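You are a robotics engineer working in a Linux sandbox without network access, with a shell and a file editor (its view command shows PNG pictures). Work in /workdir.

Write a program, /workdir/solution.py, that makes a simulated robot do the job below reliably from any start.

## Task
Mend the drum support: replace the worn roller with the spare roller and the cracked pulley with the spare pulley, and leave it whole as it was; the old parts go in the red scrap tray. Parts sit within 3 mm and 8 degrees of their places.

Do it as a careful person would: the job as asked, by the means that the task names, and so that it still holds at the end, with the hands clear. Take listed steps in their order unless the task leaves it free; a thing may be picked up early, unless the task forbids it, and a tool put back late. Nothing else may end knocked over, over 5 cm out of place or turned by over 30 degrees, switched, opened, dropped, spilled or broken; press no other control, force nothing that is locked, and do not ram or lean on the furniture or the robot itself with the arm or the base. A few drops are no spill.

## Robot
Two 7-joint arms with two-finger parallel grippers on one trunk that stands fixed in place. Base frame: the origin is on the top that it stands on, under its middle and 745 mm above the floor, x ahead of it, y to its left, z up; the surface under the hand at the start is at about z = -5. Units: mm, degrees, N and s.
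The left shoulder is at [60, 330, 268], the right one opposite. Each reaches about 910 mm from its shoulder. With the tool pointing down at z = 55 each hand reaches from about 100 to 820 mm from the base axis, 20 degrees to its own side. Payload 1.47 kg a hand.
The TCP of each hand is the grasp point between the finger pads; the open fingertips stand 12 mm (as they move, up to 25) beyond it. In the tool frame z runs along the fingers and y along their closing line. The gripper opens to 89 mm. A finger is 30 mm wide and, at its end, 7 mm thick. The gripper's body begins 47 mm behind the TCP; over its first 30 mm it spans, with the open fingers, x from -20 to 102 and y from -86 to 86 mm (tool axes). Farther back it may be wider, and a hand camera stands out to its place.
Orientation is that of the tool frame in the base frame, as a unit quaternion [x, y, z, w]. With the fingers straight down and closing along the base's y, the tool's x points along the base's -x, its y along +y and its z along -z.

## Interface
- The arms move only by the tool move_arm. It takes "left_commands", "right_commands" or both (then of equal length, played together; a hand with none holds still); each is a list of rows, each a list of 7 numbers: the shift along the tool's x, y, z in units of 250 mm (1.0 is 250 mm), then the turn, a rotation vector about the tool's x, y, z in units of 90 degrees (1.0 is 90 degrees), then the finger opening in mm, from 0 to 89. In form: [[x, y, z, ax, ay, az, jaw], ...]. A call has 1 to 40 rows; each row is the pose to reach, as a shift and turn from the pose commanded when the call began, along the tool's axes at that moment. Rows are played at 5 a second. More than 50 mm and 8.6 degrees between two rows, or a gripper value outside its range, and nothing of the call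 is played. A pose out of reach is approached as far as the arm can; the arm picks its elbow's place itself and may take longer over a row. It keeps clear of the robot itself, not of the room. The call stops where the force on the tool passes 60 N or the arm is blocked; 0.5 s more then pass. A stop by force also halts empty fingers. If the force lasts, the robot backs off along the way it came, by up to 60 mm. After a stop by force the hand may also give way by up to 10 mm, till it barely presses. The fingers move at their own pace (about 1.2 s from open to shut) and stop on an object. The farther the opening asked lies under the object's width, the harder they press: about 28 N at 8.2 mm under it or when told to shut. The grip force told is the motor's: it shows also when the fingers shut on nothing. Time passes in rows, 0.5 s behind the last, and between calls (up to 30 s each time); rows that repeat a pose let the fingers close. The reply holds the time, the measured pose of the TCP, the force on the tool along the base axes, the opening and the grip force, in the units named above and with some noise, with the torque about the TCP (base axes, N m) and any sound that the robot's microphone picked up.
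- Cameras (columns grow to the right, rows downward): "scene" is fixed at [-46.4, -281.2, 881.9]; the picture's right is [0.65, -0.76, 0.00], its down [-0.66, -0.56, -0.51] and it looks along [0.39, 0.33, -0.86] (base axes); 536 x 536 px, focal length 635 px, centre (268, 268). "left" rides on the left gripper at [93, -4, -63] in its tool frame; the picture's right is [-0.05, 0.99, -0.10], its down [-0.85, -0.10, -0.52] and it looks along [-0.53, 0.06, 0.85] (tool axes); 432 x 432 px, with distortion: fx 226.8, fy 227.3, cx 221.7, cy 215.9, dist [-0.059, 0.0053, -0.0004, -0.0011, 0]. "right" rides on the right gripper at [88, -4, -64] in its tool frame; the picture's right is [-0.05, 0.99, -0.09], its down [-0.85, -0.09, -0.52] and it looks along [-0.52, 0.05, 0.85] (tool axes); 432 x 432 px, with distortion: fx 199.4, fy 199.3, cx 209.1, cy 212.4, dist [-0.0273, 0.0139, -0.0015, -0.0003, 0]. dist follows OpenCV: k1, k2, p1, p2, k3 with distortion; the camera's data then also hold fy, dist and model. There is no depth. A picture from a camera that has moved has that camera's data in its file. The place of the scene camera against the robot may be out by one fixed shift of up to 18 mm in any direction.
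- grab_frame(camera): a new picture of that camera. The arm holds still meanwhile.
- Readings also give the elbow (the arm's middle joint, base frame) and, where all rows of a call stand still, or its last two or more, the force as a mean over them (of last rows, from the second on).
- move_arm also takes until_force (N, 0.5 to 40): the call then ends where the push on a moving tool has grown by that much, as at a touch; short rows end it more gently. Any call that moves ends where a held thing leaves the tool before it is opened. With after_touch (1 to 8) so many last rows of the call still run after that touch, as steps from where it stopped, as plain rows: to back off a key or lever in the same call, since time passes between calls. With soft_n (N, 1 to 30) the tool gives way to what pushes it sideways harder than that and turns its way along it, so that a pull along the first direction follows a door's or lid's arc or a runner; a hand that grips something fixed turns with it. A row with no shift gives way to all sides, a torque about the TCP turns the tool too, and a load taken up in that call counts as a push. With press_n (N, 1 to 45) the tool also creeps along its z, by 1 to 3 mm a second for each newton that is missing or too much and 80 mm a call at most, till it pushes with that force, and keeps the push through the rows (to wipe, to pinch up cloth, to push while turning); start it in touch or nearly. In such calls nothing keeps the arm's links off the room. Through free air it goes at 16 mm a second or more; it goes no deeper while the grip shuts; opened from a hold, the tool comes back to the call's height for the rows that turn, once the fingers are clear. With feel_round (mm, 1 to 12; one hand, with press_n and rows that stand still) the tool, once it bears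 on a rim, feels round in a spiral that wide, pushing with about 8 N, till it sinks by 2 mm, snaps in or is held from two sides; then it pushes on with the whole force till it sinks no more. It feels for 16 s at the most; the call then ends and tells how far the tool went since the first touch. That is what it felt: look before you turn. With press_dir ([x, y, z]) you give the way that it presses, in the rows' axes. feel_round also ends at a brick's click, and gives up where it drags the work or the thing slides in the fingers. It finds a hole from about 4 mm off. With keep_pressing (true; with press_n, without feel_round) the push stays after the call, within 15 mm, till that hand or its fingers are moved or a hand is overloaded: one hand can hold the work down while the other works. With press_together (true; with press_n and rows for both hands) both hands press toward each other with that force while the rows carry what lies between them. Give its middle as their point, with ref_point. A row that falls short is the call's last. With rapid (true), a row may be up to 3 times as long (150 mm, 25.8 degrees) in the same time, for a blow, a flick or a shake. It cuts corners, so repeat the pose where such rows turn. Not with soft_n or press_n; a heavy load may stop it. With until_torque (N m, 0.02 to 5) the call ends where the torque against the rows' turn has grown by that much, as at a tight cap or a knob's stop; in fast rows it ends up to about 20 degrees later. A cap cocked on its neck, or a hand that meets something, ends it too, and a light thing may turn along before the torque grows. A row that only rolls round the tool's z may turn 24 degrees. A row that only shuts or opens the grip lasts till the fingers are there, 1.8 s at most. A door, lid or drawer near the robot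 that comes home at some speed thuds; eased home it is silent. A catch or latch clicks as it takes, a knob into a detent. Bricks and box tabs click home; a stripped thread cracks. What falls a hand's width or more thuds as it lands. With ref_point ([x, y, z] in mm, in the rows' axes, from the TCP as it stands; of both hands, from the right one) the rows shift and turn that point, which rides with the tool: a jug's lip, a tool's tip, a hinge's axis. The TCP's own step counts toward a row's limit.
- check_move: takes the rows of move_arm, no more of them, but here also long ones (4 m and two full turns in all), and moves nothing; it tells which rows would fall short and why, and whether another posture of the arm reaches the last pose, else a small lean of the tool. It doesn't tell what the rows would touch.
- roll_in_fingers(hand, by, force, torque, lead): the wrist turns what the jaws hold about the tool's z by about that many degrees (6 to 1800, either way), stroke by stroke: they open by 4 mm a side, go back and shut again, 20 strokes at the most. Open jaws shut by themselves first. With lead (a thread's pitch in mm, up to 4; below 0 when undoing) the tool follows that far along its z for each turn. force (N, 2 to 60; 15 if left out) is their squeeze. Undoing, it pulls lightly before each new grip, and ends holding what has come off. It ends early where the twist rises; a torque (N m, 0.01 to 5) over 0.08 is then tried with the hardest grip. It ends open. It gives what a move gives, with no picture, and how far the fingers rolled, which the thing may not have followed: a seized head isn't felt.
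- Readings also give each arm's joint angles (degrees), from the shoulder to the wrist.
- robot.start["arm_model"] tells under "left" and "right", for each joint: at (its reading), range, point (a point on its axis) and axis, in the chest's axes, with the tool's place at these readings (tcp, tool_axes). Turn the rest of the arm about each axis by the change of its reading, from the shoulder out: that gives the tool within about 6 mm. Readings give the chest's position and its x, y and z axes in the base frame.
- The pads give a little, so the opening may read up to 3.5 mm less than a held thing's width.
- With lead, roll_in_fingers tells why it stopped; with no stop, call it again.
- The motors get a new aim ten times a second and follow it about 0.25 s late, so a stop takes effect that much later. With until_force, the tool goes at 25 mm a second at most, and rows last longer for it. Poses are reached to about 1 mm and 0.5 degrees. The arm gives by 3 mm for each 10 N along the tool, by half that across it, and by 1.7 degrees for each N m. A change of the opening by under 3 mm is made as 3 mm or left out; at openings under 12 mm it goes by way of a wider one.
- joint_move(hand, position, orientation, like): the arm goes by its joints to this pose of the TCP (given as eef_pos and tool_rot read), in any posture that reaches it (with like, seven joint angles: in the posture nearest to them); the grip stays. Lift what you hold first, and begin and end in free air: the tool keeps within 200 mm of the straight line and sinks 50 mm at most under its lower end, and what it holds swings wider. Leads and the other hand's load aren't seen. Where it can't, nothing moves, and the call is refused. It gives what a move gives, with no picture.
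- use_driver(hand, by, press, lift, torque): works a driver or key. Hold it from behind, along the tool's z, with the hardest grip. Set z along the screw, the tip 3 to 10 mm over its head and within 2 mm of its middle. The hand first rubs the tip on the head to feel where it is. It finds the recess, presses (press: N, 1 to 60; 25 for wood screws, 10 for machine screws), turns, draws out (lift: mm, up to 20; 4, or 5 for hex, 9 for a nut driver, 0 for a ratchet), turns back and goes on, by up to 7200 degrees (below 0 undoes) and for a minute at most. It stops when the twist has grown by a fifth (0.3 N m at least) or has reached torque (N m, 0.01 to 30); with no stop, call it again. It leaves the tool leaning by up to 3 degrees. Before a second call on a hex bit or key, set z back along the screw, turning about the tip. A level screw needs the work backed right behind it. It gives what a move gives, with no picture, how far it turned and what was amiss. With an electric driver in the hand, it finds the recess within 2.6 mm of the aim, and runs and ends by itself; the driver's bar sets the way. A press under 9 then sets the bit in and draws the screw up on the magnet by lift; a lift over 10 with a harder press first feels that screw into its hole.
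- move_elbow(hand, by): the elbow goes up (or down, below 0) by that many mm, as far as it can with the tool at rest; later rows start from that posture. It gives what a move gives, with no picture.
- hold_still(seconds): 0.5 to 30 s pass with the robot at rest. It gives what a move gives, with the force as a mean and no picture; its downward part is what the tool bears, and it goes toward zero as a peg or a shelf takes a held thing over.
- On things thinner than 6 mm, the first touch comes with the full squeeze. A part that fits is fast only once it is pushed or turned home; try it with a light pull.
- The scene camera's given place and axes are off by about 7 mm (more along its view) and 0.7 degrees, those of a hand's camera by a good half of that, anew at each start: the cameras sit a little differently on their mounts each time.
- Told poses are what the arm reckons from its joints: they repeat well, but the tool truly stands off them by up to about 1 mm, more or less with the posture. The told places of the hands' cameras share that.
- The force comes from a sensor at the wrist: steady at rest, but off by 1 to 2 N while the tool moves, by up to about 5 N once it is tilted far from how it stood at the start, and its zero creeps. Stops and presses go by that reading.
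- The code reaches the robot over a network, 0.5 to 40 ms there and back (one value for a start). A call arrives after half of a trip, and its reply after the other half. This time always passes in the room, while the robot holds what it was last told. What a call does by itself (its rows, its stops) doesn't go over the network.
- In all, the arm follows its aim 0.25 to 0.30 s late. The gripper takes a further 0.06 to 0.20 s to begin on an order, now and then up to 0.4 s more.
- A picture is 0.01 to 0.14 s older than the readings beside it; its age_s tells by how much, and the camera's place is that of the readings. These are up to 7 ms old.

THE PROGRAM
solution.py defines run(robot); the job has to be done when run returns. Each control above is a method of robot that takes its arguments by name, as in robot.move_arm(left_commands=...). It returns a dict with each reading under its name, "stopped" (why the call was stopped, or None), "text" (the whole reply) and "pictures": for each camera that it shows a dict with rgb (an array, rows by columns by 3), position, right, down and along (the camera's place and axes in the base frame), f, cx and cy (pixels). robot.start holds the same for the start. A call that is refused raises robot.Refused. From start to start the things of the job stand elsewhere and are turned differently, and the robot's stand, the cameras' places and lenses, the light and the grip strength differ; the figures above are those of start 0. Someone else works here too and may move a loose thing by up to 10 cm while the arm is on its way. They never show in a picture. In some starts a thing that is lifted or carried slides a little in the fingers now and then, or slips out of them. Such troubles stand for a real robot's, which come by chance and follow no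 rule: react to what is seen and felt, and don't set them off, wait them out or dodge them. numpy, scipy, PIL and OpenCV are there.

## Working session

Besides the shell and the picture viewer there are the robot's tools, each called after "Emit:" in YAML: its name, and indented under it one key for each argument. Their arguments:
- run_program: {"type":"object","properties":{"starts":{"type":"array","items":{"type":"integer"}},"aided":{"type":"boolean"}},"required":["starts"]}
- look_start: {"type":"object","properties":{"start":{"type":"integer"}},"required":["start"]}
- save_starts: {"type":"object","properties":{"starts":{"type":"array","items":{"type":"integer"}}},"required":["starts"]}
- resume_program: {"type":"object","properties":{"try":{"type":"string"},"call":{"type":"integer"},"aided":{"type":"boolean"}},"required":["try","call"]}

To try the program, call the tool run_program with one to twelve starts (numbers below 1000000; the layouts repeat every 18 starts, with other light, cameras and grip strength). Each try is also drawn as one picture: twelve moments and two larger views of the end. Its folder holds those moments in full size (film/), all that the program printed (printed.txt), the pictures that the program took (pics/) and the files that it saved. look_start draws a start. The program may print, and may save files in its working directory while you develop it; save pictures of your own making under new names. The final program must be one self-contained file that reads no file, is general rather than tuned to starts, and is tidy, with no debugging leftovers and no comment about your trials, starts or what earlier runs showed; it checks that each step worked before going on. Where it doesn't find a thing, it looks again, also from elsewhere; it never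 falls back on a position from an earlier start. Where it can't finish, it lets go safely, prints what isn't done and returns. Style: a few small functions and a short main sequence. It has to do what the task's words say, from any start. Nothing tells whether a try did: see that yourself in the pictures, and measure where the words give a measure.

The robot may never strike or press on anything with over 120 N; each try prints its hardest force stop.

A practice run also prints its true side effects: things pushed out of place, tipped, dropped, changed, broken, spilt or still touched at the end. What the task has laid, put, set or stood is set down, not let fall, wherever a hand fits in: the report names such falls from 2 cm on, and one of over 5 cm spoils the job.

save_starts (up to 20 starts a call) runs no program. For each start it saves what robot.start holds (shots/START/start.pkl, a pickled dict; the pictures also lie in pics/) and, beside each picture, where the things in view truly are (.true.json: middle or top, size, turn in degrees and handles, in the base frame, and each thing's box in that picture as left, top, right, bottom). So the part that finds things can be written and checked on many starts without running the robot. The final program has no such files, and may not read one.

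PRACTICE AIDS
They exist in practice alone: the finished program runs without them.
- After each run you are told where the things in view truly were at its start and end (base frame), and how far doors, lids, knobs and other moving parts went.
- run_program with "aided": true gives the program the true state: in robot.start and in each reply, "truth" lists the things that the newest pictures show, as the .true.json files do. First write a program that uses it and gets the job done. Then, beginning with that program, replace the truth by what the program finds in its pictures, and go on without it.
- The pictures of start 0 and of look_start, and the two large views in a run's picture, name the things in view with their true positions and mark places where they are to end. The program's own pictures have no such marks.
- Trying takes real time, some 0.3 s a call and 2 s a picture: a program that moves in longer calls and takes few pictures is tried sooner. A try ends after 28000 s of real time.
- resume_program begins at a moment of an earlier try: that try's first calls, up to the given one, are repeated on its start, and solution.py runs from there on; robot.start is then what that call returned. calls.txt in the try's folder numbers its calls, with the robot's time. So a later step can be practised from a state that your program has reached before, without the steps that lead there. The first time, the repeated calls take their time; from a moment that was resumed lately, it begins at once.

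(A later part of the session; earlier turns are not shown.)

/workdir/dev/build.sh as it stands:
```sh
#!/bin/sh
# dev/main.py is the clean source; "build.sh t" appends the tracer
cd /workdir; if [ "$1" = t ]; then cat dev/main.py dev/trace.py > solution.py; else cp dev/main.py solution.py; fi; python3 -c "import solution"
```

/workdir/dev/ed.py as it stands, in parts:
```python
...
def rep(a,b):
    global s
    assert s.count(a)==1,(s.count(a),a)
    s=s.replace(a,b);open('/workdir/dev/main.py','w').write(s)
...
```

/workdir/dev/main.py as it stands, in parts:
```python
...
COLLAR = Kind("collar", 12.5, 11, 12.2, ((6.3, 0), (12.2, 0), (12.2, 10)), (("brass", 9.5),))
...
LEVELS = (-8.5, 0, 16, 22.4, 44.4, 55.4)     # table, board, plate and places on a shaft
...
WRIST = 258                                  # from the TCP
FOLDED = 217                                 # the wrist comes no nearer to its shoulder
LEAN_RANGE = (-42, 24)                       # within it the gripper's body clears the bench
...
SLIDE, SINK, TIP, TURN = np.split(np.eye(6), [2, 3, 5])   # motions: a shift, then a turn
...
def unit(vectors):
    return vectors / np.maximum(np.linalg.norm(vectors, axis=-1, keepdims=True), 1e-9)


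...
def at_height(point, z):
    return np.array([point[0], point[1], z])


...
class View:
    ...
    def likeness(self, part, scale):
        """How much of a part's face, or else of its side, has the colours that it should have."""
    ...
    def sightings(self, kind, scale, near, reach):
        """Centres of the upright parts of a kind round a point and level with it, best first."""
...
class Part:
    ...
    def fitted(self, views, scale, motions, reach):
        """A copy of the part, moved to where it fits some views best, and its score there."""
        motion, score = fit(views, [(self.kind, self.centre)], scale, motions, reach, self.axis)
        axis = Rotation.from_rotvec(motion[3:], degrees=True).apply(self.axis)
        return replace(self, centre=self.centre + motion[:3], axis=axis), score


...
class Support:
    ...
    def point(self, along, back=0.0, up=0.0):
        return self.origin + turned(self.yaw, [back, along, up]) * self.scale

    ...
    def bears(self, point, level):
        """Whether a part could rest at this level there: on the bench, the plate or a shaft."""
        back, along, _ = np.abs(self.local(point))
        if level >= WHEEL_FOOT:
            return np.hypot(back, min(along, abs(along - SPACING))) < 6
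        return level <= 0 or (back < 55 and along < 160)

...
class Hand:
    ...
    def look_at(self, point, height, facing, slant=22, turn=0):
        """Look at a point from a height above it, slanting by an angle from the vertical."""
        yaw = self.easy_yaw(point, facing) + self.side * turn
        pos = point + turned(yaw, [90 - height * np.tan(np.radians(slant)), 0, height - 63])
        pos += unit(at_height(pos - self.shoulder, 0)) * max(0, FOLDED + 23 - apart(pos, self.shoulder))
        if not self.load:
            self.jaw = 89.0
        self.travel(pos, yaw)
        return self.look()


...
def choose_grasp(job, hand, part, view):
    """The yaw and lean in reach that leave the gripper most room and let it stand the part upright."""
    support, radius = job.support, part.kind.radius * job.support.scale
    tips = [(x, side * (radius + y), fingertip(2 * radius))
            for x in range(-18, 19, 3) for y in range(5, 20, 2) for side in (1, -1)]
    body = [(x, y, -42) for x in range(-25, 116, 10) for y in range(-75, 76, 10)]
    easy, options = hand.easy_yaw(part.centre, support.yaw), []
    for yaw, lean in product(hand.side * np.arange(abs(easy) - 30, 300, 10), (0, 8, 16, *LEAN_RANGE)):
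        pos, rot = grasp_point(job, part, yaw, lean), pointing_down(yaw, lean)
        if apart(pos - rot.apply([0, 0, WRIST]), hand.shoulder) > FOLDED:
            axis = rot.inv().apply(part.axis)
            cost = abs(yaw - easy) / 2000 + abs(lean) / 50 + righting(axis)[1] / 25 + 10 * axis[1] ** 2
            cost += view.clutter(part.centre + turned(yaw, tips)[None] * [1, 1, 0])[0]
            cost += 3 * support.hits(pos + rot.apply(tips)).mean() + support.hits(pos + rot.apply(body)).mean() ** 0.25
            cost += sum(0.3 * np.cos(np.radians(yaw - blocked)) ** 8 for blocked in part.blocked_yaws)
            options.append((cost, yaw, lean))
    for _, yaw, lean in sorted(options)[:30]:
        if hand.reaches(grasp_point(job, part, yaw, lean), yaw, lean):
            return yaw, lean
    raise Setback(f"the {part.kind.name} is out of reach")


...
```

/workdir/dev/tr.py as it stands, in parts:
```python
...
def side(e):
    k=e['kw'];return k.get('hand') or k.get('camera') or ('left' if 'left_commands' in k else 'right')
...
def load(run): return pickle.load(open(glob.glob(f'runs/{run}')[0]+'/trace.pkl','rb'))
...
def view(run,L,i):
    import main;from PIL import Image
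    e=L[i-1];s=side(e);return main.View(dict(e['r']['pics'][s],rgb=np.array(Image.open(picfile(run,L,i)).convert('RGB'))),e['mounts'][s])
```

```bash
cd /workdir && sed -n 1000,1030p dev/main.py; cat dev/tr.py; cat dev/ed.py; ls dev runs | head -120 | tr '\n' ' '
```

```text
    return False


def stand_clear(job):
    """Set down whatever is still held, if need be right where it is, and take both hands away."""
    for hand in job.hands.values():
        if hand.load:
            attempt(job, "set down what is held", park, hand.load)
        if hand.load:
            hand.feel_to(at_height(hand.pos, job.support.origin[2]))
            hand.release()
    for hand in job.hands.values():
        job.rest(hand)


def run(robot):
    job = Job(robot)
    if not attempt(job, "survey the support", survey):
        print("Not done: the support could not be surveyed, so nothing was replaced.")
        return
    steps = plan(job)
    while steps and attempt(job, *steps[0]):
        del steps[0]
    attempt(job, "stand clear", stand_clear)
    print("Not done: " + "; ".join(step[0] for step in steps) + "." if steps else "The drum support is mended.")
import sys,pickle,numpy as np,glob
np.set_printoptions(suppress=True,precision=1,linewidth=220)
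def extra(r): return [l[:90] for l in r['text'].split('\n') if not l.startswith(('left_','right_','chest','clock','left joints','right joints','head pan')) and 'as much as was asked' not in l and l]
def side(e):
    k=e['kw'];return k.get('hand') or k.get('camera') or ('left' if 'left_commands' in k else 'right')
def show(L,a,b,pat=''):
    for i,e in enumerate(L[a:b],a+1):
        if pat not in e['where']:continue
        r=e['r'];s=side(e);o={k:v for k,v in e['kw'].items() if k in('until_force','press_n','feel_round')}
        if s+'_eef_pos' in r: print(i,'>'.join(e['where'].split('>')[-2:]),s[0],np.array(r[s+'_eef_pos']),'F',np.array(r[s+'_force']),'g',r[s+'_finger_gap'],o or '',[x[:60] for x in extra(r)] or '')
        else: print(i,'>'.join(e['where'].split('>')[-3:]),s[0],e['sup'][0],round(e['sup'][1],2),extra(r)[:1] if e['call']=='check_move' else '')
def summary(run):
    L=pickle.load(open(run+'/trace.pkl','rb'));R=[e for e in L if 'left_elbow' in e['r']][2:]
    J=lambda s,k:np.array([e['r'][s+'_joint angles'][k] for e in R])
    o=f"{run[5:]} cpu{L[-1]['cpu']-L[0]['cpu']:.0f} elb {max(e['r']['left_elbow'][1] for e in R):.0f}/{min(e['r']['right_elbow'][1] for e in R):.0f} j6 {J('left',5).min():.0f}/{J('right',5).min():.0f} j7 {abs(J('left',6)).max():.0f}/{abs(J('right',6)).max():.0f}"
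    o+=' feel'+str([i+1 for i,e in enumerate(L) if 'feel_round' in e['kw']])+' slide'+str([i+1 for i,e in enumerate(L) if e['kw'].get('soft_n')==1])
    o+=' heard '+' '.join(l[7:]+str(e['kw'].get('press_n','')) for e in L for l in e['r']['text'].split('\n') if l.startswith('heard'))
    F=[(np.hypot(*e['r'][s+'_force'][:2]),i+1) for i,e in enumerate(L) if 'left_force' in e['r'] for s in('left','right')]
    o+=' side %.0f@%d'%max(F)
    print(o)
    for i,e in enumerate(L):
        x=[l for l in extra(e['r']) if any(w in l for w in('short','leant','blocked','left the tool','force stop','clear of'))]
        if x and e['call']!='check_move':print('   ',i+1,e['where'][-40:],x)
if __name__=='__main__':
    if len(sys.argv)==2:
        for r in sorted(glob.glob(f'runs/{sys.argv[1]}*')):summary(r)
    else: show(pickle.load(open(glob.glob(f'runs/{sys.argv[1]}')[0]+'/trace.pkl','rb')),int(sys.argv[2])-1,int(sys.argv[3]),*sys.argv[4:])
def load(run): return pickle.load(open(glob.glob(f'runs/{run}')[0]+'/trace.pkl','rb'))
def picfile(run,L,i):
    F=sorted([f for f in glob.glob(f'runs/{run}/pics/*.png') if '/000_' not in f],key=lambda f:int(f.split('/')[-1].split('_')[0]))
    I=[k for k,e in enumerate(L) if e['call']=='grab_frame'];F=F[len(F)-len(I):]
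    return F[I.index(i-1)]
def view(run,L,i):
    import main;from PIL import Image
    e=L[i-1];s=side(e);return main.View(dict(e['r']['pics'][s],rgb=np.array(Image.open(picfile(run,L,i)).convert('RGB'))),e['mounts'][s])
s=open('/workdir/dev/main.py').read()
def rep(a,b):
    global s
    assert s.count(a)==1,(s.count(a),a)
    s=s.replace(a,b);open('/workdir/dev/main.py','w').write(s)
def cut(a,b,new=''):
    global s
    i=s.index(a);j=s.index(b,i);s=s[:i]+new+s[j:];open('/workdir/dev/main.py','w').write(s)
dev: aided.py build.sh data.py drops.py ed.py hold_exp.py lib0.py main.py main_016.py main_017.py mont.py pics.py tcal.py tcol.py tgrip.py theld.py tload.py tr.py trace.py trims.py tshow.py tspot.py tsup.py ttip.py vis.py x_drop.py  runs: 002_start0 003_start0 004_start0 005_start0 007_start1 007_start2 007_start3 008_start3 009_start3 010_start7 011_start10 011_start13 011_start15 011_start16 011_start18 011_start19 011_start20 011_start4 011_start5 011_start6 011_start8 011_start9 012_start18 012_start19 012_start3 012_start8 013_start36 014_start10 014_start19 014_start7 014_start8 016_start13 016_start15 016_start2 016_start21 016_start22 016_start23 016_start24 016_start7 017_start15 017_start21 017_start25 017_start27 017_start29 017_start30 017_start32 017_start34 017_start35 017_start40 018_start24 018_start27 018_start30 018_start32 018_start34 018_start35 
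```

```bash
cd /workdir && cp dev/main.py dev/main_019.py && sh dev/build.sh t && echo built
```

```text
built
```

Emit:
run_program:
  starts: [30,15,25,26,28,31]
  aided: true

```text
start 30: the program crashed; ended at 92 s after 73 calls; force stops 0; side effects: dr clip0 is still touched; dr clip2 is still touched; picture: runs/019_start30/film.png
truly, at the start (base frame, mm): spare roller middle [288.0, -221.0, 19.0], turned -68.0 degrees; support roller middle [337.0, -80.0, 40.0], turned -92.0 degrees; spare pulley middle [321.0, -319.0, 19.0], turned 92.0 degrees; thrust collar middle [342.0, 109.0, 55.0], turned -92.0 degrees; thrust collar middle [337.0, -80.0, 55.0], turned -92.0 degrees; retaining cap middle [342.0, 109.0, 70.0], turned -92.0 degrees; retaining cap middle [337.0, -80.0, 70.0], turned -92.0 degrees; retaining cap middle [340.0, 14.0, 60.0], turned -92.0 degrees; worn roller middle [342.0, 109.0, 40.0], turned -92.0 degrees; cracked pulley middle [340.0, 14.0, 40.0], turned -92.0 degrees; scrap top [365.0, 304.0, 12.0], turned -11.0 degrees; drum support middle [345.0, 14.0, 42.0], turned -92.0 degrees; leaflet middle [617.0, 83.0, 133.0], turned -90.0 degrees; roller kit board middle [332.0, 15.0, 10.0], turned -92.0 degrees; red scrap tray middle [365.0, 304.0, 23.0], turned -11.0 degrees
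truly, at the end (base frame, mm): support roller middle [337.0, -80.0, 40.0], turned -92.0 degrees; thrust collar middle [342.0, 109.0, 55.0], turned -92.0 degrees; thrust collar middle [337.0, -80.0, 55.0], turned -92.0 degrees; retaining cap middle [342.0, 109.0, 70.0], turned -92.0 degrees; retaining cap middle [337.0, -80.0, 70.0], turned -92.0 degrees; retaining cap middle [340.0, 14.0, 60.0], turned -92.0 degrees; worn roller middle [342.0, 109.0, 40.0], turned -92.0 degrees; cracked pulley middle [340.0, 14.0, 40.0], turned -92.0 degrees; scrap top [365.0, 304.0, 12.0], turned -11.0 degrees; drum support middle [345.0, 14.0, 42.0], turned -92.0 degrees; roller kit board middle [332.0, 15.0, 10.0], turned -92.0 degrees; red scrap tray middle [365.0, 304.0, 23.0], turned -11.0 degrees; leaflet middle [617.0, 83.0, 133.0], turned -90.0 degrees
Traceback (most recent call last):
  File "solution.py", line 1053, in run
    try: _run(Spy())
         ~~~~^^^^^^^
  File "solution.py", line 1021, in run
    while steps and attempt(job, *steps[0]):
                    ~~~~~~~^^^^^^^^^^^^^^^^
  File "solution.py", line 996, in attempt
    step(job, *arguments)
    ~~~~^^^^^^^^^^^^^^^^^
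  File "solution.py", line 925, in park
    hand = take(job, part, place)
  File "solution.py", line 854, in take
    take_off(job, hand, part, seat)
    ~~~~~~~~^^^^^^^^^^^^^^^^^^^^^^^
  File "solution.py", line 822, in take_off
    grip(job, hand, part)
    ~~~~^^^^^^^^^^^^^^^^^
  File "solution.py", line 798, in grip
    see_load(job, hand, hand.look(), SLIDE)
                        ~~~~~~~~~^^
  File "solution.py", line 441, in look
    return View(self.robot.grab_frame(camera=self.name)["pictures"][self.name], self.mount)
                ~~~~~~~~~~~~~~~~~~~~~^^^^^^^^^^^^^^^^^^
  File "solution.py", line 1045, in call
    loads={h.name: (h.load.kind.name, h.load_offset.copy(), h.load_lean) for h in j.hands.values() if h.load}))
                                      ^^^^^^^^^^^^^^^^^^
AttributeError: 'NoneType' object has no attribute 'copy'

start 15: the program crashed; ended at 93 s after 73 calls; force stops 0; side effects: dr clip0 is still touched; dr clip2 is still touched; picture: runs/019_start15/film.png
truly, at the start (base frame, mm): spare roller middle [347.0, -329.0, 16.0], turned -160.0 degrees; support roller middle [319.0, -60.0, 36.0], turned -89.0 degrees; spare pulley middle [295.0, -385.0, 11.0], turned -97.0 degrees; thrust collar middle [319.0, -60.0, 52.0], turned -89.0 degrees; retaining cap middle [315.0, 128.0, 67.0], turned -89.0 degrees; retaining cap middle [319.0, -60.0, 67.0], turned -89.0 degrees; retaining cap middle [317.0, 34.0, 56.0], turned -89.0 degrees; worn roller middle [315.0, 128.0, 36.0], turned -89.0 degrees; cracked pulley middle [317.0, 34.0, 36.0], turned -89.0 degrees; scrap top [340.0, 307.0, 9.0], turned 91.0 degrees; drum support middle [323.0, 34.0, 38.0], turned -89.0 degrees; leaflet middle [614.0, -2.0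, 129.0], turned -89.0 degrees; roller kit board middle [322.0, 42.0, 7.0], turned -88.0 degrees; red scrap tray middle [340.0, 307.0, 21.0], turned 91.0 degrees
truly, at the end (base frame, mm): spare roller middle [347.0, -329.0, 16.0], turned -160.0 degrees; support roller middle [319.0, -60.0, 36.0], turned -89.0 degrees; spare pulley middle [295.0, -385.0, 11.0], turned -97.0 degrees; thrust collar middle [315.0, 128.0, 52.0], turned -89.0 degrees; thrust collar middle [319.0, -60.0, 52.0], turned -89.0 degrees; retaining cap middle [315.0, 128.0, 67.0], turned -89.0 degrees; retaining cap middle [319.0, -60.0, 67.0], turned -89.0 degrees; retaining cap middle [317.0, 34.0, 56.0], turned -89.0 degrees; worn roller middle [315.0, 128.0, 36.0], turned -89.0 degrees; cracked pulley middle [317.0, 34.0, 36.0], turned -89.0 degrees; scrap top [340.0, 307.0, 9.0], turned 91.0 degrees; drum support middle [323.0, 34.0, 38.0], turned -89.0 degrees; roller kit board middle [322.0, 42.0, 7.0], turned -88.0 degrees; red scrap tray middle [340.0, 307.0, 21.0], turned 91.0 degrees; leaflet middle [614.0, -2.0, 129.0], turned -89.0 degrees
Traceback (most recent call last):
  File "solution.py", line 1053, in run
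    try: _run(Spy())
         ~~~~^^^^^^^
  File "solution.py", line 1021, in run
    while steps and attempt(job, *steps[0]):
                    ~~~~~~~^^^^^^^^^^^^^^^^
  File "solution.py", line 996, in attempt
    step(job, *arguments)
    ~~~~^^^^^^^^^^^^^^^^^
  File "solution.py", line 925, in park
    hand = take(job, part, place)
  File "solution.py", line 854, in take
    take_off(job, hand, part, seat)
    ~~~~~~~~^^^^^^^^^^^^^^^^^^^^^^^
  File "solution.py", line 822, in take_off
    grip(job, hand, part)
    ~~~~^^^^^^^^^^^^^^^^^
  File "solution.py", line 798, in grip
    see_load(job, hand, hand.look(), SLIDE)
                        ~~~~~~~~~^^
  File "solution.py", line 441, in look
    return View(self.robot.grab_frame(camera=self.name)["pictures"][self.name], self.mount)
                ~~~~~~~~~~~~~~~~~~~~~^^^^^^^^^^^^^^^^^^
  File "solution.py", line 1045, in call
    loads={h.name: (h.load.kind.name, h.load_offset.copy(), h.load_lean) for h in j.hands.values() if h.load}))
                                      ^^^^^^^^^^^^^^^^^^
AttributeError: 'NoneType' object has no attribute 'copy'

start 25: the program crashed; ended at 93 s after 72 calls; force stops 0; side effects: dr clip0 is still touched; dr clip2 is still touched; picture: runs/019_start25/film.png
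truly, at the start (base frame, mm): spare roller middle [247.0, -223.0, 14.0], turned -124.0 degrees; support roller middle [308.0, -15.0, 34.0], turned -102.0 degrees; spare pulley middle [191.0, -266.0, 14.0], turned 115.0 degrees; thrust collar middle [345.0, 167.0, 50.0], turned -102.0 degrees; retaining cap middle [345.0, 167.0, 64.0], turned -102.0 degrees; retaining cap middle [308.0, -15.0, 64.0], turned -102.0 degrees; retaining cap middle [326.0, 76.0, 54.0], turned -102.0 degrees; worn roller middle [345.0, 167.0, 34.0], turned -102.0 degrees; cracked pulley middle [326.0, 76.0, 34.0], turned -102.0 degrees; scrap top [413.0, 334.0, 8.0], turned 68.0 degrees; drum support middle [332.0, 75.0, 36.0], turned -102.0 degrees; roller kit board middle [321.0, 85.0, 5.0], turned -105.0 degrees; leaflet middle [595.0, -12.0, 128.0], turned -110.0 degrees; red scrap tray middle [413.0, 334.0, 19.0], turned 68.0 degrees
truly, at the end (base frame, mm): spare roller middle [247.0, -223.0, 14.0], turned -124.0 degrees; support roller middle [308.0, -15.0, 34.0], turned -102.0 degrees; spare pulley middle [191.0, -266.0, 14.0], turned 115.0 degrees; thrust collar middle [346.0, 167.0, 50.0], turned -102.0 degrees; thrust collar middle [308.0, -15.0, 50.0], turned -102.0 degrees; retaining cap middle [346.0, 167.0, 64.0], turned -102.0 degrees; retaining cap middle [308.0, -15.0, 64.0], turned -102.0 degrees; retaining cap middle [327.0, 76.0, 54.0], turned -102.0 degrees; worn roller middle [346.0, 167.0, 34.0], turned -102.0 degrees; cracked pulley middle [327.0, 76.0, 34.0], turned -102.0 degrees; scrap top [413.0, 334.0, 8.0], turned 68.0 degrees; drum support middle [332.0, 75.0, 36.0], turned -102.0 degrees; roller kit board middle [321.0, 85.0, 5.0], turned -105.0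 degrees; red scrap tray middle [413.0, 334.0, 19.0], turned 68.0 degrees; leaflet middle [595.0, -12.0, 128.0], turned -110.0 degrees
Traceback (most recent call last):
  File "solution.py", line 1053, in run
    try: _run(Spy())
         ~~~~^^^^^^^
  File "solution.py", line 1021, in run
    while steps and attempt(job, *steps[0]):
                    ~~~~~~~^^^^^^^^^^^^^^^^
  File "solution.py", line 996, in attempt
    step(job, *arguments)
    ~~~~^^^^^^^^^^^^^^^^^
  File "solution.py", line 925, in park
    hand = take(job, part, place)
  File "solution.py", line 854, in take
    take_off(job, hand, part, seat)
    ~~~~~~~~^^^^^^^^^^^^^^^^^^^^^^^
  File "solution.py", line 822, in take_off
    grip(job, hand, part)
    ~~~~^^^^^^^^^^^^^^^^^
  File "solution.py", line 798, in grip
    see_load(job, hand, hand.look(), SLIDE)
                        ~~~~~~~~~^^
  File "solution.py", line 441, in look
    return View(self.robot.grab_frame(camera=self.name)["pictures"][self.name], self.mount)
                ~~~~~~~~~~~~~~~~~~~~~^^^^^^^^^^^^^^^^^^
  File "solution.py", line 1045, in call
    loads={h.name: (h.load.kind.name, h.load_offset.copy(), h.load_lean) for h in j.hands.values() if h.load}))
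                                      ^^^^^^^^^^^^^^^^^^
AttributeError: 'NoneType' object has no attribute 'copy'

start 26: the program crashed; ended at 92 s after 71 calls; force stops 0; side effects: dr clip0 is still touched; dr clip2 is still touched; picture: runs/019_start26/film.png
truly, at the start (base frame, mm): spare roller middle [297.0, -308.0, 18.0], turned 123.0 degrees; support roller middle [363.0, 1.0, 40.0], turned -99.0 degrees; spare pulley middle [355.0, -239.0, 18.0], turned -131.0 degrees; thrust collar middle [395.0, 196.0, 56.0], turned -99.0 degrees; thrust collar middle [363.0, 1.0, 56.0], turned -99.0 degrees; retaining cap middle [395.0, 196.0, 72.0], turned -99.0 degrees; retaining cap middle [363.0, 1.0, 72.0], turned -99.0 degrees; retaining cap middle [379.0, 99.0, 61.0], turned -99.0 degrees; worn roller middle [395.0, 196.0, 40.0], turned -99.0 degrees; cracked pulley middle [379.0, 99.0, 40.0], turned -99.0 degrees; scrap top [435.0, 379.0, 11.0], turned 89.0 degrees; drum support middle [385.0, 98.0, 42.0], turned -99.0 degrees; red scrap tray middle [435.0, 379.0, 22.0], turned 89.0 degrees; roller kit board middle [376.0, 88.0, 9.0], turned -99.0 degrees; leaflet middle [672.0, 54.0, 131.0], turned -98.0 degrees
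truly, at the end (base frame, mm): support roller middle [363.0, 1.0, 40.0], turned -99.0 degrees; thrust collar middle [395.0, 196.0, 56.0], turned -99.0 degrees; thrust collar middle [363.0, 1.0, 56.0], turned -99.0 degrees; retaining cap middle [395.0, 196.0, 72.0], turned -99.0 degrees; retaining cap middle [363.0, 1.0, 72.0], turned -99.0 degrees; retaining cap middle [379.0, 99.0, 61.0], turned -99.0 degrees; worn roller middle [395.0, 196.0, 40.0], turned -99.0 degrees; cracked pulley middle [379.0, 99.0, 40.0], turned -99.0 degrees; scrap top [435.0, 379.0, 11.0], turned 89.0 degrees; drum support middle [385.0, 98.0, 42.0], turned -99.0 degrees; roller kit board middle [376.0, 88.0, 9.0], turned -99.0 degrees; red scrap tray middle [435.0, 379.0, 22.0], turned 89.0 degrees; leaflet middle [672.0, 54.0, 131.0], turned -98.0 degrees
Traceback (most recent call last):
  File "solution.py", line 1053, in run
    try: _run(Spy())
         ~~~~^^^^^^^
  File "solution.py", line 1021, in run
    while steps and attempt(job, *steps[0]):
                    ~~~~~~~^^^^^^^^^^^^^^^^
  File "solution.py", line 996, in attempt
    step(job, *arguments)
    ~~~~^^^^^^^^^^^^^^^^^
  File "solution.py", line 925, in park
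    hand = take(job, part, place)
  File "solution.py", line 854, in take
    take_off(job, hand, part, seat)
    ~~~~~~~~^^^^^^^^^^^^^^^^^^^^^^^
  File "solution.py", line 822, in take_off
    grip(job, hand, part)
    ~~~~^^^^^^^^^^^^^^^^^
  File "solution.py", line 798, in grip
    see_load(job, hand, hand.look(), SLIDE)
                        ~~~~~~~~~^^
  File "solution.py", line 441, in look
    return View(self.robot.grab_frame(camera=self.name)["pictures"][self.name], self.mount)
                ~~~~~~~~~~~~~~~~~~~~~^^^^^^^^^^^^^^^^^^
  File "solution.py", line 1045, in call
    loads={h.name: (h.load.kind.name, h.load_offset.copy(), h.load_lean) for h in j.hands.values() if h.load}))
                                      ^^^^^^^^^^^^^^^^^^
AttributeError: 'NoneType' object has no attribute 'copy'

start 28: the program crashed; ended at 94 s after 72 calls; force stops 0; side effects: dr clip0 is still touched; dr clip2 is still touched; picture: runs/019_start28/film.png
truly, at the start (base frame, mm): spare roller middle [475.0, -269.0, 15.0], turned 177.0 degrees; support roller middle [410.0, -57.0, 36.0], turned -79.0 degrees; spare pulley middle [506.0, -197.0, 15.0], turned -25.0 degrees; thrust collar middle [373.0, 131.0, 52.0], turned -79.0 degrees; thrust collar middle [410.0, -57.0, 52.0], turned -79.0 degrees; retaining cap middle [373.0, 131.0, 67.0], turned -79.0 degrees; retaining cap middle [410.0, -57.0, 67.0], turned -79.0 degrees; retaining cap middle [392.0, 37.0, 57.0], turned -79.0 degrees; worn roller middle [373.0, 131.0, 36.0], turned -79.0 degrees; cracked pulley middle [392.0, 37.0, 36.0], turned -79.0 degrees; scrap top [359.0, 306.0, 8.0], turned 107.0 degrees; drum support middle [397.0, 38.0, 38.0], turned -79.0 degrees; roller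 kit board middle [384.0, 39.0, 6.0], turned -79.0 degrees; red scrap tray middle [359.0, 306.0, 18.0], turned 107.0 degrees; leaflet middle [662.0, 114.0, 129.0], turned -78.0 degrees
truly, at the end (base frame, mm): spare roller middle [475.0, -269.0, 15.0], turned 177.0 degrees; support roller middle [410.0, -57.0, 36.0], turned -79.0 degrees; thrust collar middle [373.0, 131.0, 52.0], turned -79.0 degrees; thrust collar middle [410.0, -57.0, 52.0], turned -79.0 degrees; retaining cap middle [373.0, 131.0, 67.0], turned -79.0 degrees; retaining cap middle [410.0, -57.0, 67.0], turned -79.0 degrees; retaining cap middle [392.0, 37.0, 57.0], turned -79.0 degrees; worn roller middle [373.0, 131.0, 36.0], turned -79.0 degrees; cracked pulley middle [392.0, 37.0, 36.0], turned -79.0 degrees; scrap top [359.0, 306.0, 8.0], turned 107.0 degrees; drum support middle [397.0, 38.0, 38.0], turned -79.0 degrees; roller kit board middle [384.0, 39.0, 6.0], turned -79.0 degrees; red scrap tray middle [359.0, 306.0, 18.0], turned 107.0 degrees; leaflet middle [662.0, 114.0, 129.0], turned -78.0 degrees
Traceback (most recent call last):
  File "solution.py", line 1053, in run
    try: _run(Spy())
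         ~~~~^^^^^^^
  File "solution.py", line 1021, in run
    while steps and attempt(job, *steps[0]):
                    ~~~~~~~^^^^^^^^^^^^^^^^
  File "solution.py", line 996, in attempt
    step(job, *arguments)
    ~~~~^^^^^^^^^^^^^^^^^
  File "solution.py", line 925, in park
    hand = take(job, part, place)
  File "solution.py", line 854, in take
    take_off(job, hand, part, seat)
    ~~~~~~~~^^^^^^^^^^^^^^^^^^^^^^^
  File "solution.py", line 822, in take_off
    grip(job, hand, part)
    ~~~~^^^^^^^^^^^^^^^^^
  File "solution.py", line 798, in grip
    see_load(job, hand, hand.look(), SLIDE)
                        ~~~~~~~~~^^
  File "solution.py", line 441, in look
    return View(self.robot.grab_frame(camera=self.name)["pictures"][self.name], self.mount)
                ~~~~~~~~~~~~~~~~~~~~~^^^^^^^^^^^^^^^^^^
  File "solution.py", line 1045, in call
    loads={h.name: (h.load.kind.name, h.load_offset.copy(), h.load_lean) for h in j.hands.values() if h.load}))
                                      ^^^^^^^^^^^^^^^^^^
AttributeError: 'NoneType' object has no attribute 'copy'

start 31: the program crashed; ended at 99 s after 72 calls; force stops 0; side effects: dr clip0 is still touched; dr clip2 is still touched; picture: runs/019_start31/film.png
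truly, at the start (base frame, mm): spare roller middle [531.0, -394.0, 15.0], turned -2.0 degrees; support roller middle [395.0, -199.0, 36.0], turned -76.0 degrees; spare pulley middle [547.0, -314.0, 15.0], turned 12.0 degrees; thrust collar middle [395.0, -199.0, 51.0], turned -76.0 degrees; retaining cap middle [348.0, -19.0, 66.0], turned -76.0 degrees; retaining cap middle [395.0, -199.0, 66.0], turned -76.0 degrees; retaining cap middle [372.0, -109.0, 56.0], turned -76.0 degrees; worn roller middle [348.0, -19.0, 36.0], turned -76.0 degrees; cracked pulley middle [372.0, -109.0, 36.0], turned -76.0 degrees; scrap top [331.0, 167.0, 9.0], turned 101.0 degrees; leaflet middle [647.0, -6.0, 129.0], turned -77.0 degrees; drum support middle [377.0, -108.0, 38.0], turned -76.0 degrees; roller kit board middle [375.0, -108.0, 7.0], turned -76.0 degrees; red scrap tray middle [331.0, 167.0, 20.0], turned 101.0 degrees
truly, at the end (base frame, mm): spare roller middle [531.0, -394.0, 15.0], turned -2.0 degrees; support roller middle [395.0, -199.0, 36.0], turned -76.0 degrees; spare pulley middle [547.0, -314.0, 15.0], turned 12.0 degrees; thrust collar middle [348.0, -19.0, 51.0], turned -76.0 degrees; thrust collar middle [395.0, -199.0, 51.0], turned -76.0 degrees; retaining cap middle [348.0, -19.0, 66.0], turned -76.0 degrees; retaining cap middle [395.0, -199.0, 66.0], turned -76.0 degrees; retaining cap middle [372.0, -109.0, 56.0], turned -76.0 degrees; worn roller middle [348.0, -19.0, 36.0], turned -76.0 degrees; cracked pulley middle [372.0, -109.0, 36.0], turned -76.0 degrees; scrap top [331.0, 167.0, 9.0], turned 101.0 degrees; drum support middle [377.0, -108.0, 38.0], turned -76.0 degrees; roller kit board middle [375.0, -108.0, 7.0], turned -76.0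 degrees; red scrap tray middle [331.0, 167.0, 20.0], turned 101.0 degrees; leaflet middle [647.0, -6.0, 129.0], turned -77.0 degrees
Traceback (most recent call last):
  File "solution.py", line 1053, in run
    try: _run(Spy())
         ~~~~^^^^^^^
  File "solution.py", line 1021, in run
    while steps and attempt(job, *steps[0]):
                    ~~~~~~~^^^^^^^^^^^^^^^^
  File "solution.py", line 996, in attempt
    step(job, *arguments)
    ~~~~^^^^^^^^^^^^^^^^^
  File "solution.py", line 925, in park
    hand = take(job, part, place)
  File "solution.py", line 854, in take
    take_off(job, hand, part, seat)
    ~~~~~~~~^^^^^^^^^^^^^^^^^^^^^^^
  File "solution.py", line 822, in take_off
    grip(job, hand, part)
    ~~~~^^^^^^^^^^^^^^^^^
  File "solution.py", line 798, in grip
    see_load(job, hand, hand.look(), SLIDE)
                        ~~~~~~~~~^^
  File "solution.py", line 441, in look
    return View(self.robot.grab_frame(camera=self.name)["pictures"][self.name], self.mount)
                ~~~~~~~~~~~~~~~~~~~~~^^^^^^^^^^^^^^^^^^
  File "solution.py", line 1045, in call
    loads={h.name: (h.load.kind.name, h.load_offset.copy(), h.load_lean) for h in j.hands.values() if h.load}))
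                                      ^^^^^^^^^^^^^^^^^^
AttributeError: 'NoneType' object has no attribute 'copy'
```

```bash
cd /workdir && sed -i 's/for h in j.hands.values() if h.load}))/for h in j.hands.values() if h.load and h.load_offset is not None}))/' dev/trace.py && cat > /tmp/e.py <<'E'
import sys; sys.path.insert(0,'dev')
from tr import *
import pickle
for run in ('017_start40','017_start15','017_start25'):
    L=load(run)
    print(run)
    I=[i for i,e in enumerate(L) if 'pick_up>grip>feel_to' in e['where'] and side(e)=='right']
    for i in I[-1:]:
        for k in range(i-6,i+6):
            r=L[k]['r']
            if 'right_elbow' in r and side(L[k])=='right': print(k+1,'>'.join(L[k]['where'].split('>')[-2:]),np.array(r['right_eef_pos']),np.array(r['right_joint angles']),np.array(r['right_elbow']))
s=pickle.load(open('shots/4/start.pkl','rb'))
m=s['arm_model']['right']
print(m if not isinstance(m,dict) else {k:v for k,v in m.items()})
E
python3 /tmp/e.py
```

```text
017_start40
235 travel>swing [ 249.8 -406.8  151.2] [-45.3 -58.4  31.6 168.4  20.   69.1 -82.7] [ -78.9 -149.9  460. ]
236 travel>move [ 249.6 -406.4  111.1] [-43.7 -53.   35.2 173.1  23.1  59.6 -81.3] [ -69.9 -163.9  479.2]
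238 pick_up>move [ 250.8 -406.3  111. ] [-44.  -52.4  34.8 172.8  23.1  59.4 -81.6] [ -67.  -166.2  480.9]
239 grip>feel_to [ 250.  -406.3   27.2] [ 32.7 -40.6 -66.3 173.9 -63.7  50.7 -20.2] [ -61.1 -464.8  504. ]
240 grip>set_jaw [ 250.1 -406.6   27.4] [ 32.7 -40.6 -66.2 173.9 -63.8  50.7 -20.4] [ -61.1 -464.8  504. ]
242 rise>move [ 249.3 -406.2  111.7] [ 27.  -60.6 -46.1 170.3 -46.3  74.7 -26.8] [-133.8 -472.   442.9]
243 rise>move [ 249.8 -406.   151.2] [ 28.4 -64.3 -40.  165.9 -40.3  82.4 -27.6] [-141.  -477.1  430.9]
244 travel>swing [325.  -82.8 151.5] [  15.6  -16.2   27.   145.4    9.7   49.7 -104.9] [  17.9 -317.   561.9]
017_start15
238 travel>move [ 300.9 -428.4  144.8] [ -51.6  -42.6   30.4  163.    23.8   57.8 -142.3] [ -22.1 -183.8  514.1]
241 travel>move [ 294.4 -387.1  116.5] [ -45.   -45.7   35.9  168.5   30.5   55.3 -137.6] [ -45.1 -181.   502.8]
243 pick_up>move [ 294.9 -389.6  116.3] [ -45.3  -45.2   35.5  168.4   30.1   55.  -138.4] [ -43.  -181.9  504.9]
244 grip>feel_to [ 295.4 -389.1   21.7] [ -49.5  -17.9   46.4  173.    34.    23.3 -137.7] [  53.1 -263.   557.9]
245 grip>set_jaw [ 295.5 -389.3   21.8] [ -49.2  -17.8   45.6  173.    34.6   23.4 -138.6] [  52.9 -264.   558.1]
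247 rise>move [ 295.3 -388.2  116.3] [ -44.4  -44.7   34.3  168.4   29.6   54.8 -138. ] [ -45.  -186.   506.9]
248 rise>move [ 295.1 -388.6  156. ] [ -44.3  -49.7   30.   164.3   25.6   63.8 -137.2] [ -61.  -176.1  492. ]
249 travel>swing [340.6  18.3 155.6] [ 41.5   1.1   9.7 128.3  -0.4  50.8 -94.5] [  97.  -285.1  559.9]
017_start25
221 travel>swing [ 199.3 -266.   153.7] [ -8.8 -56.4  24.7 166.7  21.4  84.6  -1.5] [-151.9 -275.   469.7]
222 travel>move [ 198.3 -265.7  114.3] [ -7.5 -52.3  27.8 171.6  24.7  76.   -1.5] [-138.9 -279.   483.9]
224 pick_up>move [ 198.4 -265.7  114.5] [ -7.5 -52.4  27.8 171.6  24.7  76.   -1.5] [-138.9 -279.1  483. ]
225 grip>feel_to [ 198.1 -265.9   32.1] [ -4.5 -30.8  31.9 177.8  29.6  48.8  -0.7] [ -49.  -294.1  543.2]
226 grip>set_jaw [ 198.2 -265.8   32.3] [ -4.1 -31.5  31.7 178.2  30.1  48.6  -1. ] [ -53.1 -294.   541.1]
228 rise>move [ 198.2 -266.   113.9] [ -4.  -52.   24.  172.2  22.4  74.8   0.7] [-138.8 -294.9  486.2]
229 rise>move [ 198.6 -265.9  154.2] [ -4.9 -55.6  21.  167.   19.   83.7   1.3] [-151.9 -293.   473.9]
230 travel>swing [346.7  54.3 153.8] [ 49.9   6.9   3.5 121.5  -0.5  51.7 -80.1] [ 114.1 -261.1  553. ]
{'at': [-59.03, -29.05, 40.63, 120.68, 18.61, 82.55, 155.37], 'range': [[-175.0, 175.0], [-116.0, 118.0], [-175.0, 175.0], [-3.0, 181.0], [-175.0, 175.0], [-95.0, 178.0], [-175.0, 175.0]], 'point': [[60.0, -330.0, 0.0], [60.0, -330.0, 0.0], [-13.2, -208.0, 256.2], [34.0, -220.3, 275.5], [361.6, -343.4, 304.1], [361.6, -343.4, 304.1], [430.8, -375.1, 207.2]], 'axis': [[0.0, 0.0, 1.0], [0.8575, 0.5145, 0.0], [-0.2498, 0.4163, 0.8742], [0.3579, 0.8786, -0.3162], [0.9013, -0.4136, -0.1292], [0.4171, 0.9089, 0.0003], [0.0006, 0.0, -1.0]], 'slides': [False, False, False, False, False, False, False], 'tcp': [430.9, -375.1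, 57.4], 'tool_axes': [[-1.0, 0.0005, -0.0006], [0.0005, 1.0, 0.0], [0.0006, 0.0, -1.0]]}
```

```bash
cd /workdir/dev && python3 - <<'E'
from ed import *
rep("FOLDED = 217 ","FOLDED = 228 ")
rep("FOLDED + 23 -","FOLDED + 12 -")
rep("(0, 8, 16, *LEAN_RANGE)","(0, 7, 13, 18, *LEAN_RANGE)")
E
cd ..; sh dev/build.sh t
```

```text
(no output)
```

Emit:
run_program:
  starts: [30]
  aided: true

```text
start 30: the program ran to its end; ended at 225 s after 174 calls; force stops 0; side effects: none; picture: runs/020_start30/film.png
truly, at the start (base frame, mm): spare roller middle [288.0, -221.0, 19.0], turned -68.0 degrees; support roller middle [337.0, -80.0, 40.0], turned -92.0 degrees; spare pulley middle [321.0, -319.0, 19.0], turned 92.0 degrees; thrust collar middle [342.0, 109.0, 55.0], turned -92.0 degrees; thrust collar middle [337.0, -80.0, 55.0], turned -92.0 degrees; retaining cap middle [342.0, 109.0, 70.0], turned -92.0 degrees; retaining cap middle [337.0, -80.0, 70.0], turned -92.0 degrees; retaining cap middle [340.0, 14.0, 60.0], turned -92.0 degrees; worn roller middle [342.0, 109.0, 40.0], turned -92.0 degrees; cracked pulley middle [340.0, 14.0, 40.0], turned -92.0 degrees; scrap top [365.0, 304.0, 12.0], turned -11.0 degrees; drum support middle [345.0, 14.0, 42.0], turned -92.0 degrees; leaflet middle [617.0, 83.0, 133.0], turned -90.0 degrees; roller kit board middle [332.0, 15.0, 10.0], turned -92.0 degrees; red scrap tray middle [365.0, 304.0, 23.0], turned -11.0 degrees
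truly, at the end (base frame, mm): spare roller middle [288.0, -221.0, 19.0], turned -68.0 degrees; support roller middle [337.0, -80.0, 40.0], turned -92.0 degrees; spare pulley middle [321.0, -319.0, 19.0], turned 92.0 degrees; thrust collar middle [342.0, 109.0, 55.0], turned -87.0 degrees; thrust collar middle [337.0, -80.0, 55.0], turned -92.0 degrees; retaining cap middle [255.0, 87.0, 18.0], turned -92.0 degrees; retaining cap middle [337.0, -80.0, 70.0], turned -92.0 degrees; retaining cap middle [340.0, 14.0, 60.0], turned -92.0 degrees; worn roller middle [342.0, 109.0, 40.0], turned -92.0 degrees; cracked pulley middle [340.0, 14.0, 40.0], turned -92.0 degrees; scrap top [365.0, 304.0, 12.0], turned -11.0 degrees; red scrap tray middle [365.0, 304.0, 23.0], turned -11.0 degrees; leaflet middle [617.0, 83.0, 133.0], turned -90.0 degrees; drum support middle [345.0, 14.0, 42.0], turned -92.0 degrees; roller kit board middle [332.0, 15.0, 10.0], turned -92.0 degrees; hose seal box middle [616.0, -577.0, 34.0], turned -147.0 degrees
Setback in the step 'take the collar off': it slipped out of the fingers.
Setback in the step 'take the collar off': it is no longer where it was seen.
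Setback in the step 'take the collar off': it is no longer where it was seen.
Setback in the step 'take the collar off': it is no longer where it was seen.
Setback in the step 'take the collar off': it is no longer where it was seen.
Setback in the step 'take the collar off': it is no longer where it was seen.
Setback in the step 'take the collar off': it is no longer where it was seen.
Setback in the step 'take the collar off': it is no longer where it was seen.
Not done: take the collar off; scrap the worn roller; fit the spare roller; take the pulley's cap off; scrap the cracked pulley; fit the spare pulley; put the collar back; put the roller's cap back; put the pulley's cap back; check that both old parts lie in the tray.
```

```bash
cd /workdir && python3 dev/tr.py 020_start30 88 122; cat dev/pics.py
```

```text
88 travel>move l [343.1 109.1 120.2] F [ 0.4 -0.8 -0.6] g 35.6  
89 line_up>feel_to l [343.  108.7 120.1] F [ 0.5 -0.8 -0.6] g 35.6 {'until_force': 4} 
90 take_off>line_up>look l [339.6  14.2   8.5] -1.82 
91 line_up>move l [341.6 108.9 119.8] F [ 0.2 -0.7 -0.3] g 35.6  
92 grip>feel_to l [341.9 108.8  77.3] F [ 0.5 -0.7  0.1] g 35.6 {'until_force': 5} 
93 grip>set_jaw l [341.9 108.8  77.1] F [ 0.6 -0.5 -0.5] g 23.2  
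94 take_off>grip>look l [338.8  14.4   8.5] -1.82 
95 rise>move l [341.5 108.7 119.8] F [ 0.4 -0.7 -0.4] g 12.4  ['stopped in row 6 (left hand): the held thing left the tool; ']
96 rise>move l [341.3 108.7 160.3] F [ 0.  -0.5 -0.7] g 82.8  
97 travel>swing l [259.   21.7 195.6] F [ 0.4 -0.6 -0.3] g 88.8  
98 travel>move l [259.5  22.1 195.4] F [ 0.3 -0.5 -0.4] g 88.8  
99 park>look_at>look l [338.8  14.4   8.5] -1.82 
100 travel>swing l [376.2 130.9 159.6] F [ 0.4 -0.8 -0.4] g 88.8  
101 travel>move l [375.7 130.6 156.5] F [ 0.  -0.5 -0.1] g 88.8  
102 search>look_at>look l [338.8  14.4   8.5] -1.82 
103 pick_up>choose_grasp>reaches l [338.8  14.4   8.5] -1.82 ['every row is in reach']
104 rise>move l [375.7 130.6 159.6] F [ 0.1 -0.7 -0.5] g 35.6  
105 travel>swing l [342.5 109.6 159.5] F [ 0.6 -0.4 -0.4] g 35.6  
106 travel>move l [342.1 109.2 137. ] F [ 0.1 -0.6 -0.1] g 35.6  
107 take>pick_up>look l [338.8  14.4   8.5] -1.82 
108 rise>move l [341.8 109.  159.6] F [ 0.4 -0.7 -0.3] g 88.8  
109 travel>swing l [259.   21.8 195.6] F [ 0.4 -0.5 -0.3] g 88.8  
110 travel>move l [259.3  21.9 195.5] F [ 0.3 -0.5 -0.5] g 88.8  
111 park>look_at>look l [338.8  14.4   8.5] -1.82 
112 travel>swing l [376.  131.9 159.5] F [ 0.2 -0.7 -0.1] g 88.8  
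113 travel>move l [375.4 130.8 155.8] F [ 0.4 -0.7 -0.3] g 88.8  
114 search>look_at>look l [338.8  14.4   8.5] -1.82 
115 pick_up>choose_grasp>reaches l [338.8  14.4   8.5] -1.82 ['every row is in reach']
116 travel>move l [341.9 109.7 137.2] F [ 0.3 -0.5 -0.2] g 35.6  
117 take>pick_up>look l [338.8  14.4   8.5] -1.82 
118 rise>move l [341.1 109.4 160.4] F [ 0.2 -0.4 -0.4] g 88.8  
119 travel>swing l [259.7  21.7 195.4] F [ 0.4 -0.4 -0.4] g 88.8  
120 travel>move l [259.8  22.  195.2] F [ 0.5 -0.4 -0.4] g 88.8  
121 park>look_at>look l [338.8  14.4   8.5] -1.82 
122 travel>swing l [375.9 132.  159.7] F [ 0.2 -0.6 -0.3] g 88.8  
import sys; sys.path[:0]=['dev']
from tr import *
from PIL import Image
# pics.py RUN NAME i j k / RUN NAME i j ...
ims=[]
for grp in ' '.join(sys.argv[1:]).split(' / '):
    run,name,*calls=grp.split();L=load(run)
    for i in map(int,calls):
        while L[i-1]['call']!='grab_frame':i+=1
        print(run,i,[(t['centre'],t.get('tilt')) for t in L[i-1]['r'].get('truth',[]) if name.replace('_',' ') in t['name']])
        ims.append(Image.open(picfile(run,L,i)).convert('RGB'))
n=min(4,len(ims));W=Image.new('RGB',(432*n,432*-(-len(ims)//n)))
for k,im in enumerate(ims):W.paste(im,(432*(k%n),432*(k//n)))
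W.save('tmp/m.png')
```

```bash
cd /workdir && python3 dev/pics.py 020_start30 collar 102 107 && cat > /tmp/e.py <<'E'
import sys; sys.path.insert(0,'dev')
from tr import *
from main import *
run='020_start30';L=load(run)
v=view(run,L,102);c=view(run,L,107)
o,y,s=L[101]['sup'];S=Support(o,y,s,{})
for level in LEVELS:
    for cen in v.sightings(COLLAR,s,at_height(np.array([342,109,0.]),S.point(0,up=level+5.5)[2]),60):
        p,sc=Part(COLLAR,cen).fitted([v],s,SLIDE,1.5);print(level,p.centre,sc,S.bears(cen,level))
        q,sc=p.fitted([v,c],s,[*SLIDE/3,np.r_[2*unit(p.centre-v.eye),0,0,0]],5)
        q2,sc2=q.fitted([c],s,SLIDE,1.5)
        print('    ',q.centre,sc,q2.centre,sc2,c.likeness(q2,s))
E
python3 /tmp/e.py
```

```text
020_start30 102 [([342.0, 109.0, 55.0], 0), ([337.0, -80.0, 55.0], 0)]
020_start30 107 [([342.0, 109.0, 55.0], 0), ([337.0, -80.0, 55.0], 0)]
-8.5 [356.  123.1   5.7] 0.3858573640943776 True
     [357.7 122.4  13.7] 0.3022449593276349 [357.8 122.6  13.7] 0.18615495884169084 0.8333333
0 [358.3 121.7  13.7] 0.4369079291708972 True
     [358.  122.4  13.2] 0.3028161417389909 [358.1 122.7  13.2] 0.18551353859333192 0.8333333
16 [353.9 118.1  28.8] 0.4551976488515537 True
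     [347.9 113.5  47.2] 0.3534550333736771 [345.7 110.3  47.2] 0.34789247608734947 0.9722222
22.4 [351.4 116.8  34.9] 0.44510631470191603 False
     [347.8 113.5  47.5] 0.35337575682934175 [345.5 110.2  47.5] 0.350464334348258 0.9722222
44.4 [344.8 111.5  55.7] 0.4928631878672607 True
     [342.4 109.7  64.5] 0.4479828158782826 [342.  108.9  64.5] 0.354002247604501 0.30555555
55.4 [342.1 109.5  66.1] 0.5544011156989811 True
     [342.3 109.7  64.6] 0.44791065922659884 [342.1 108.9  64.6] 0.354893760157043 0.30555555
```

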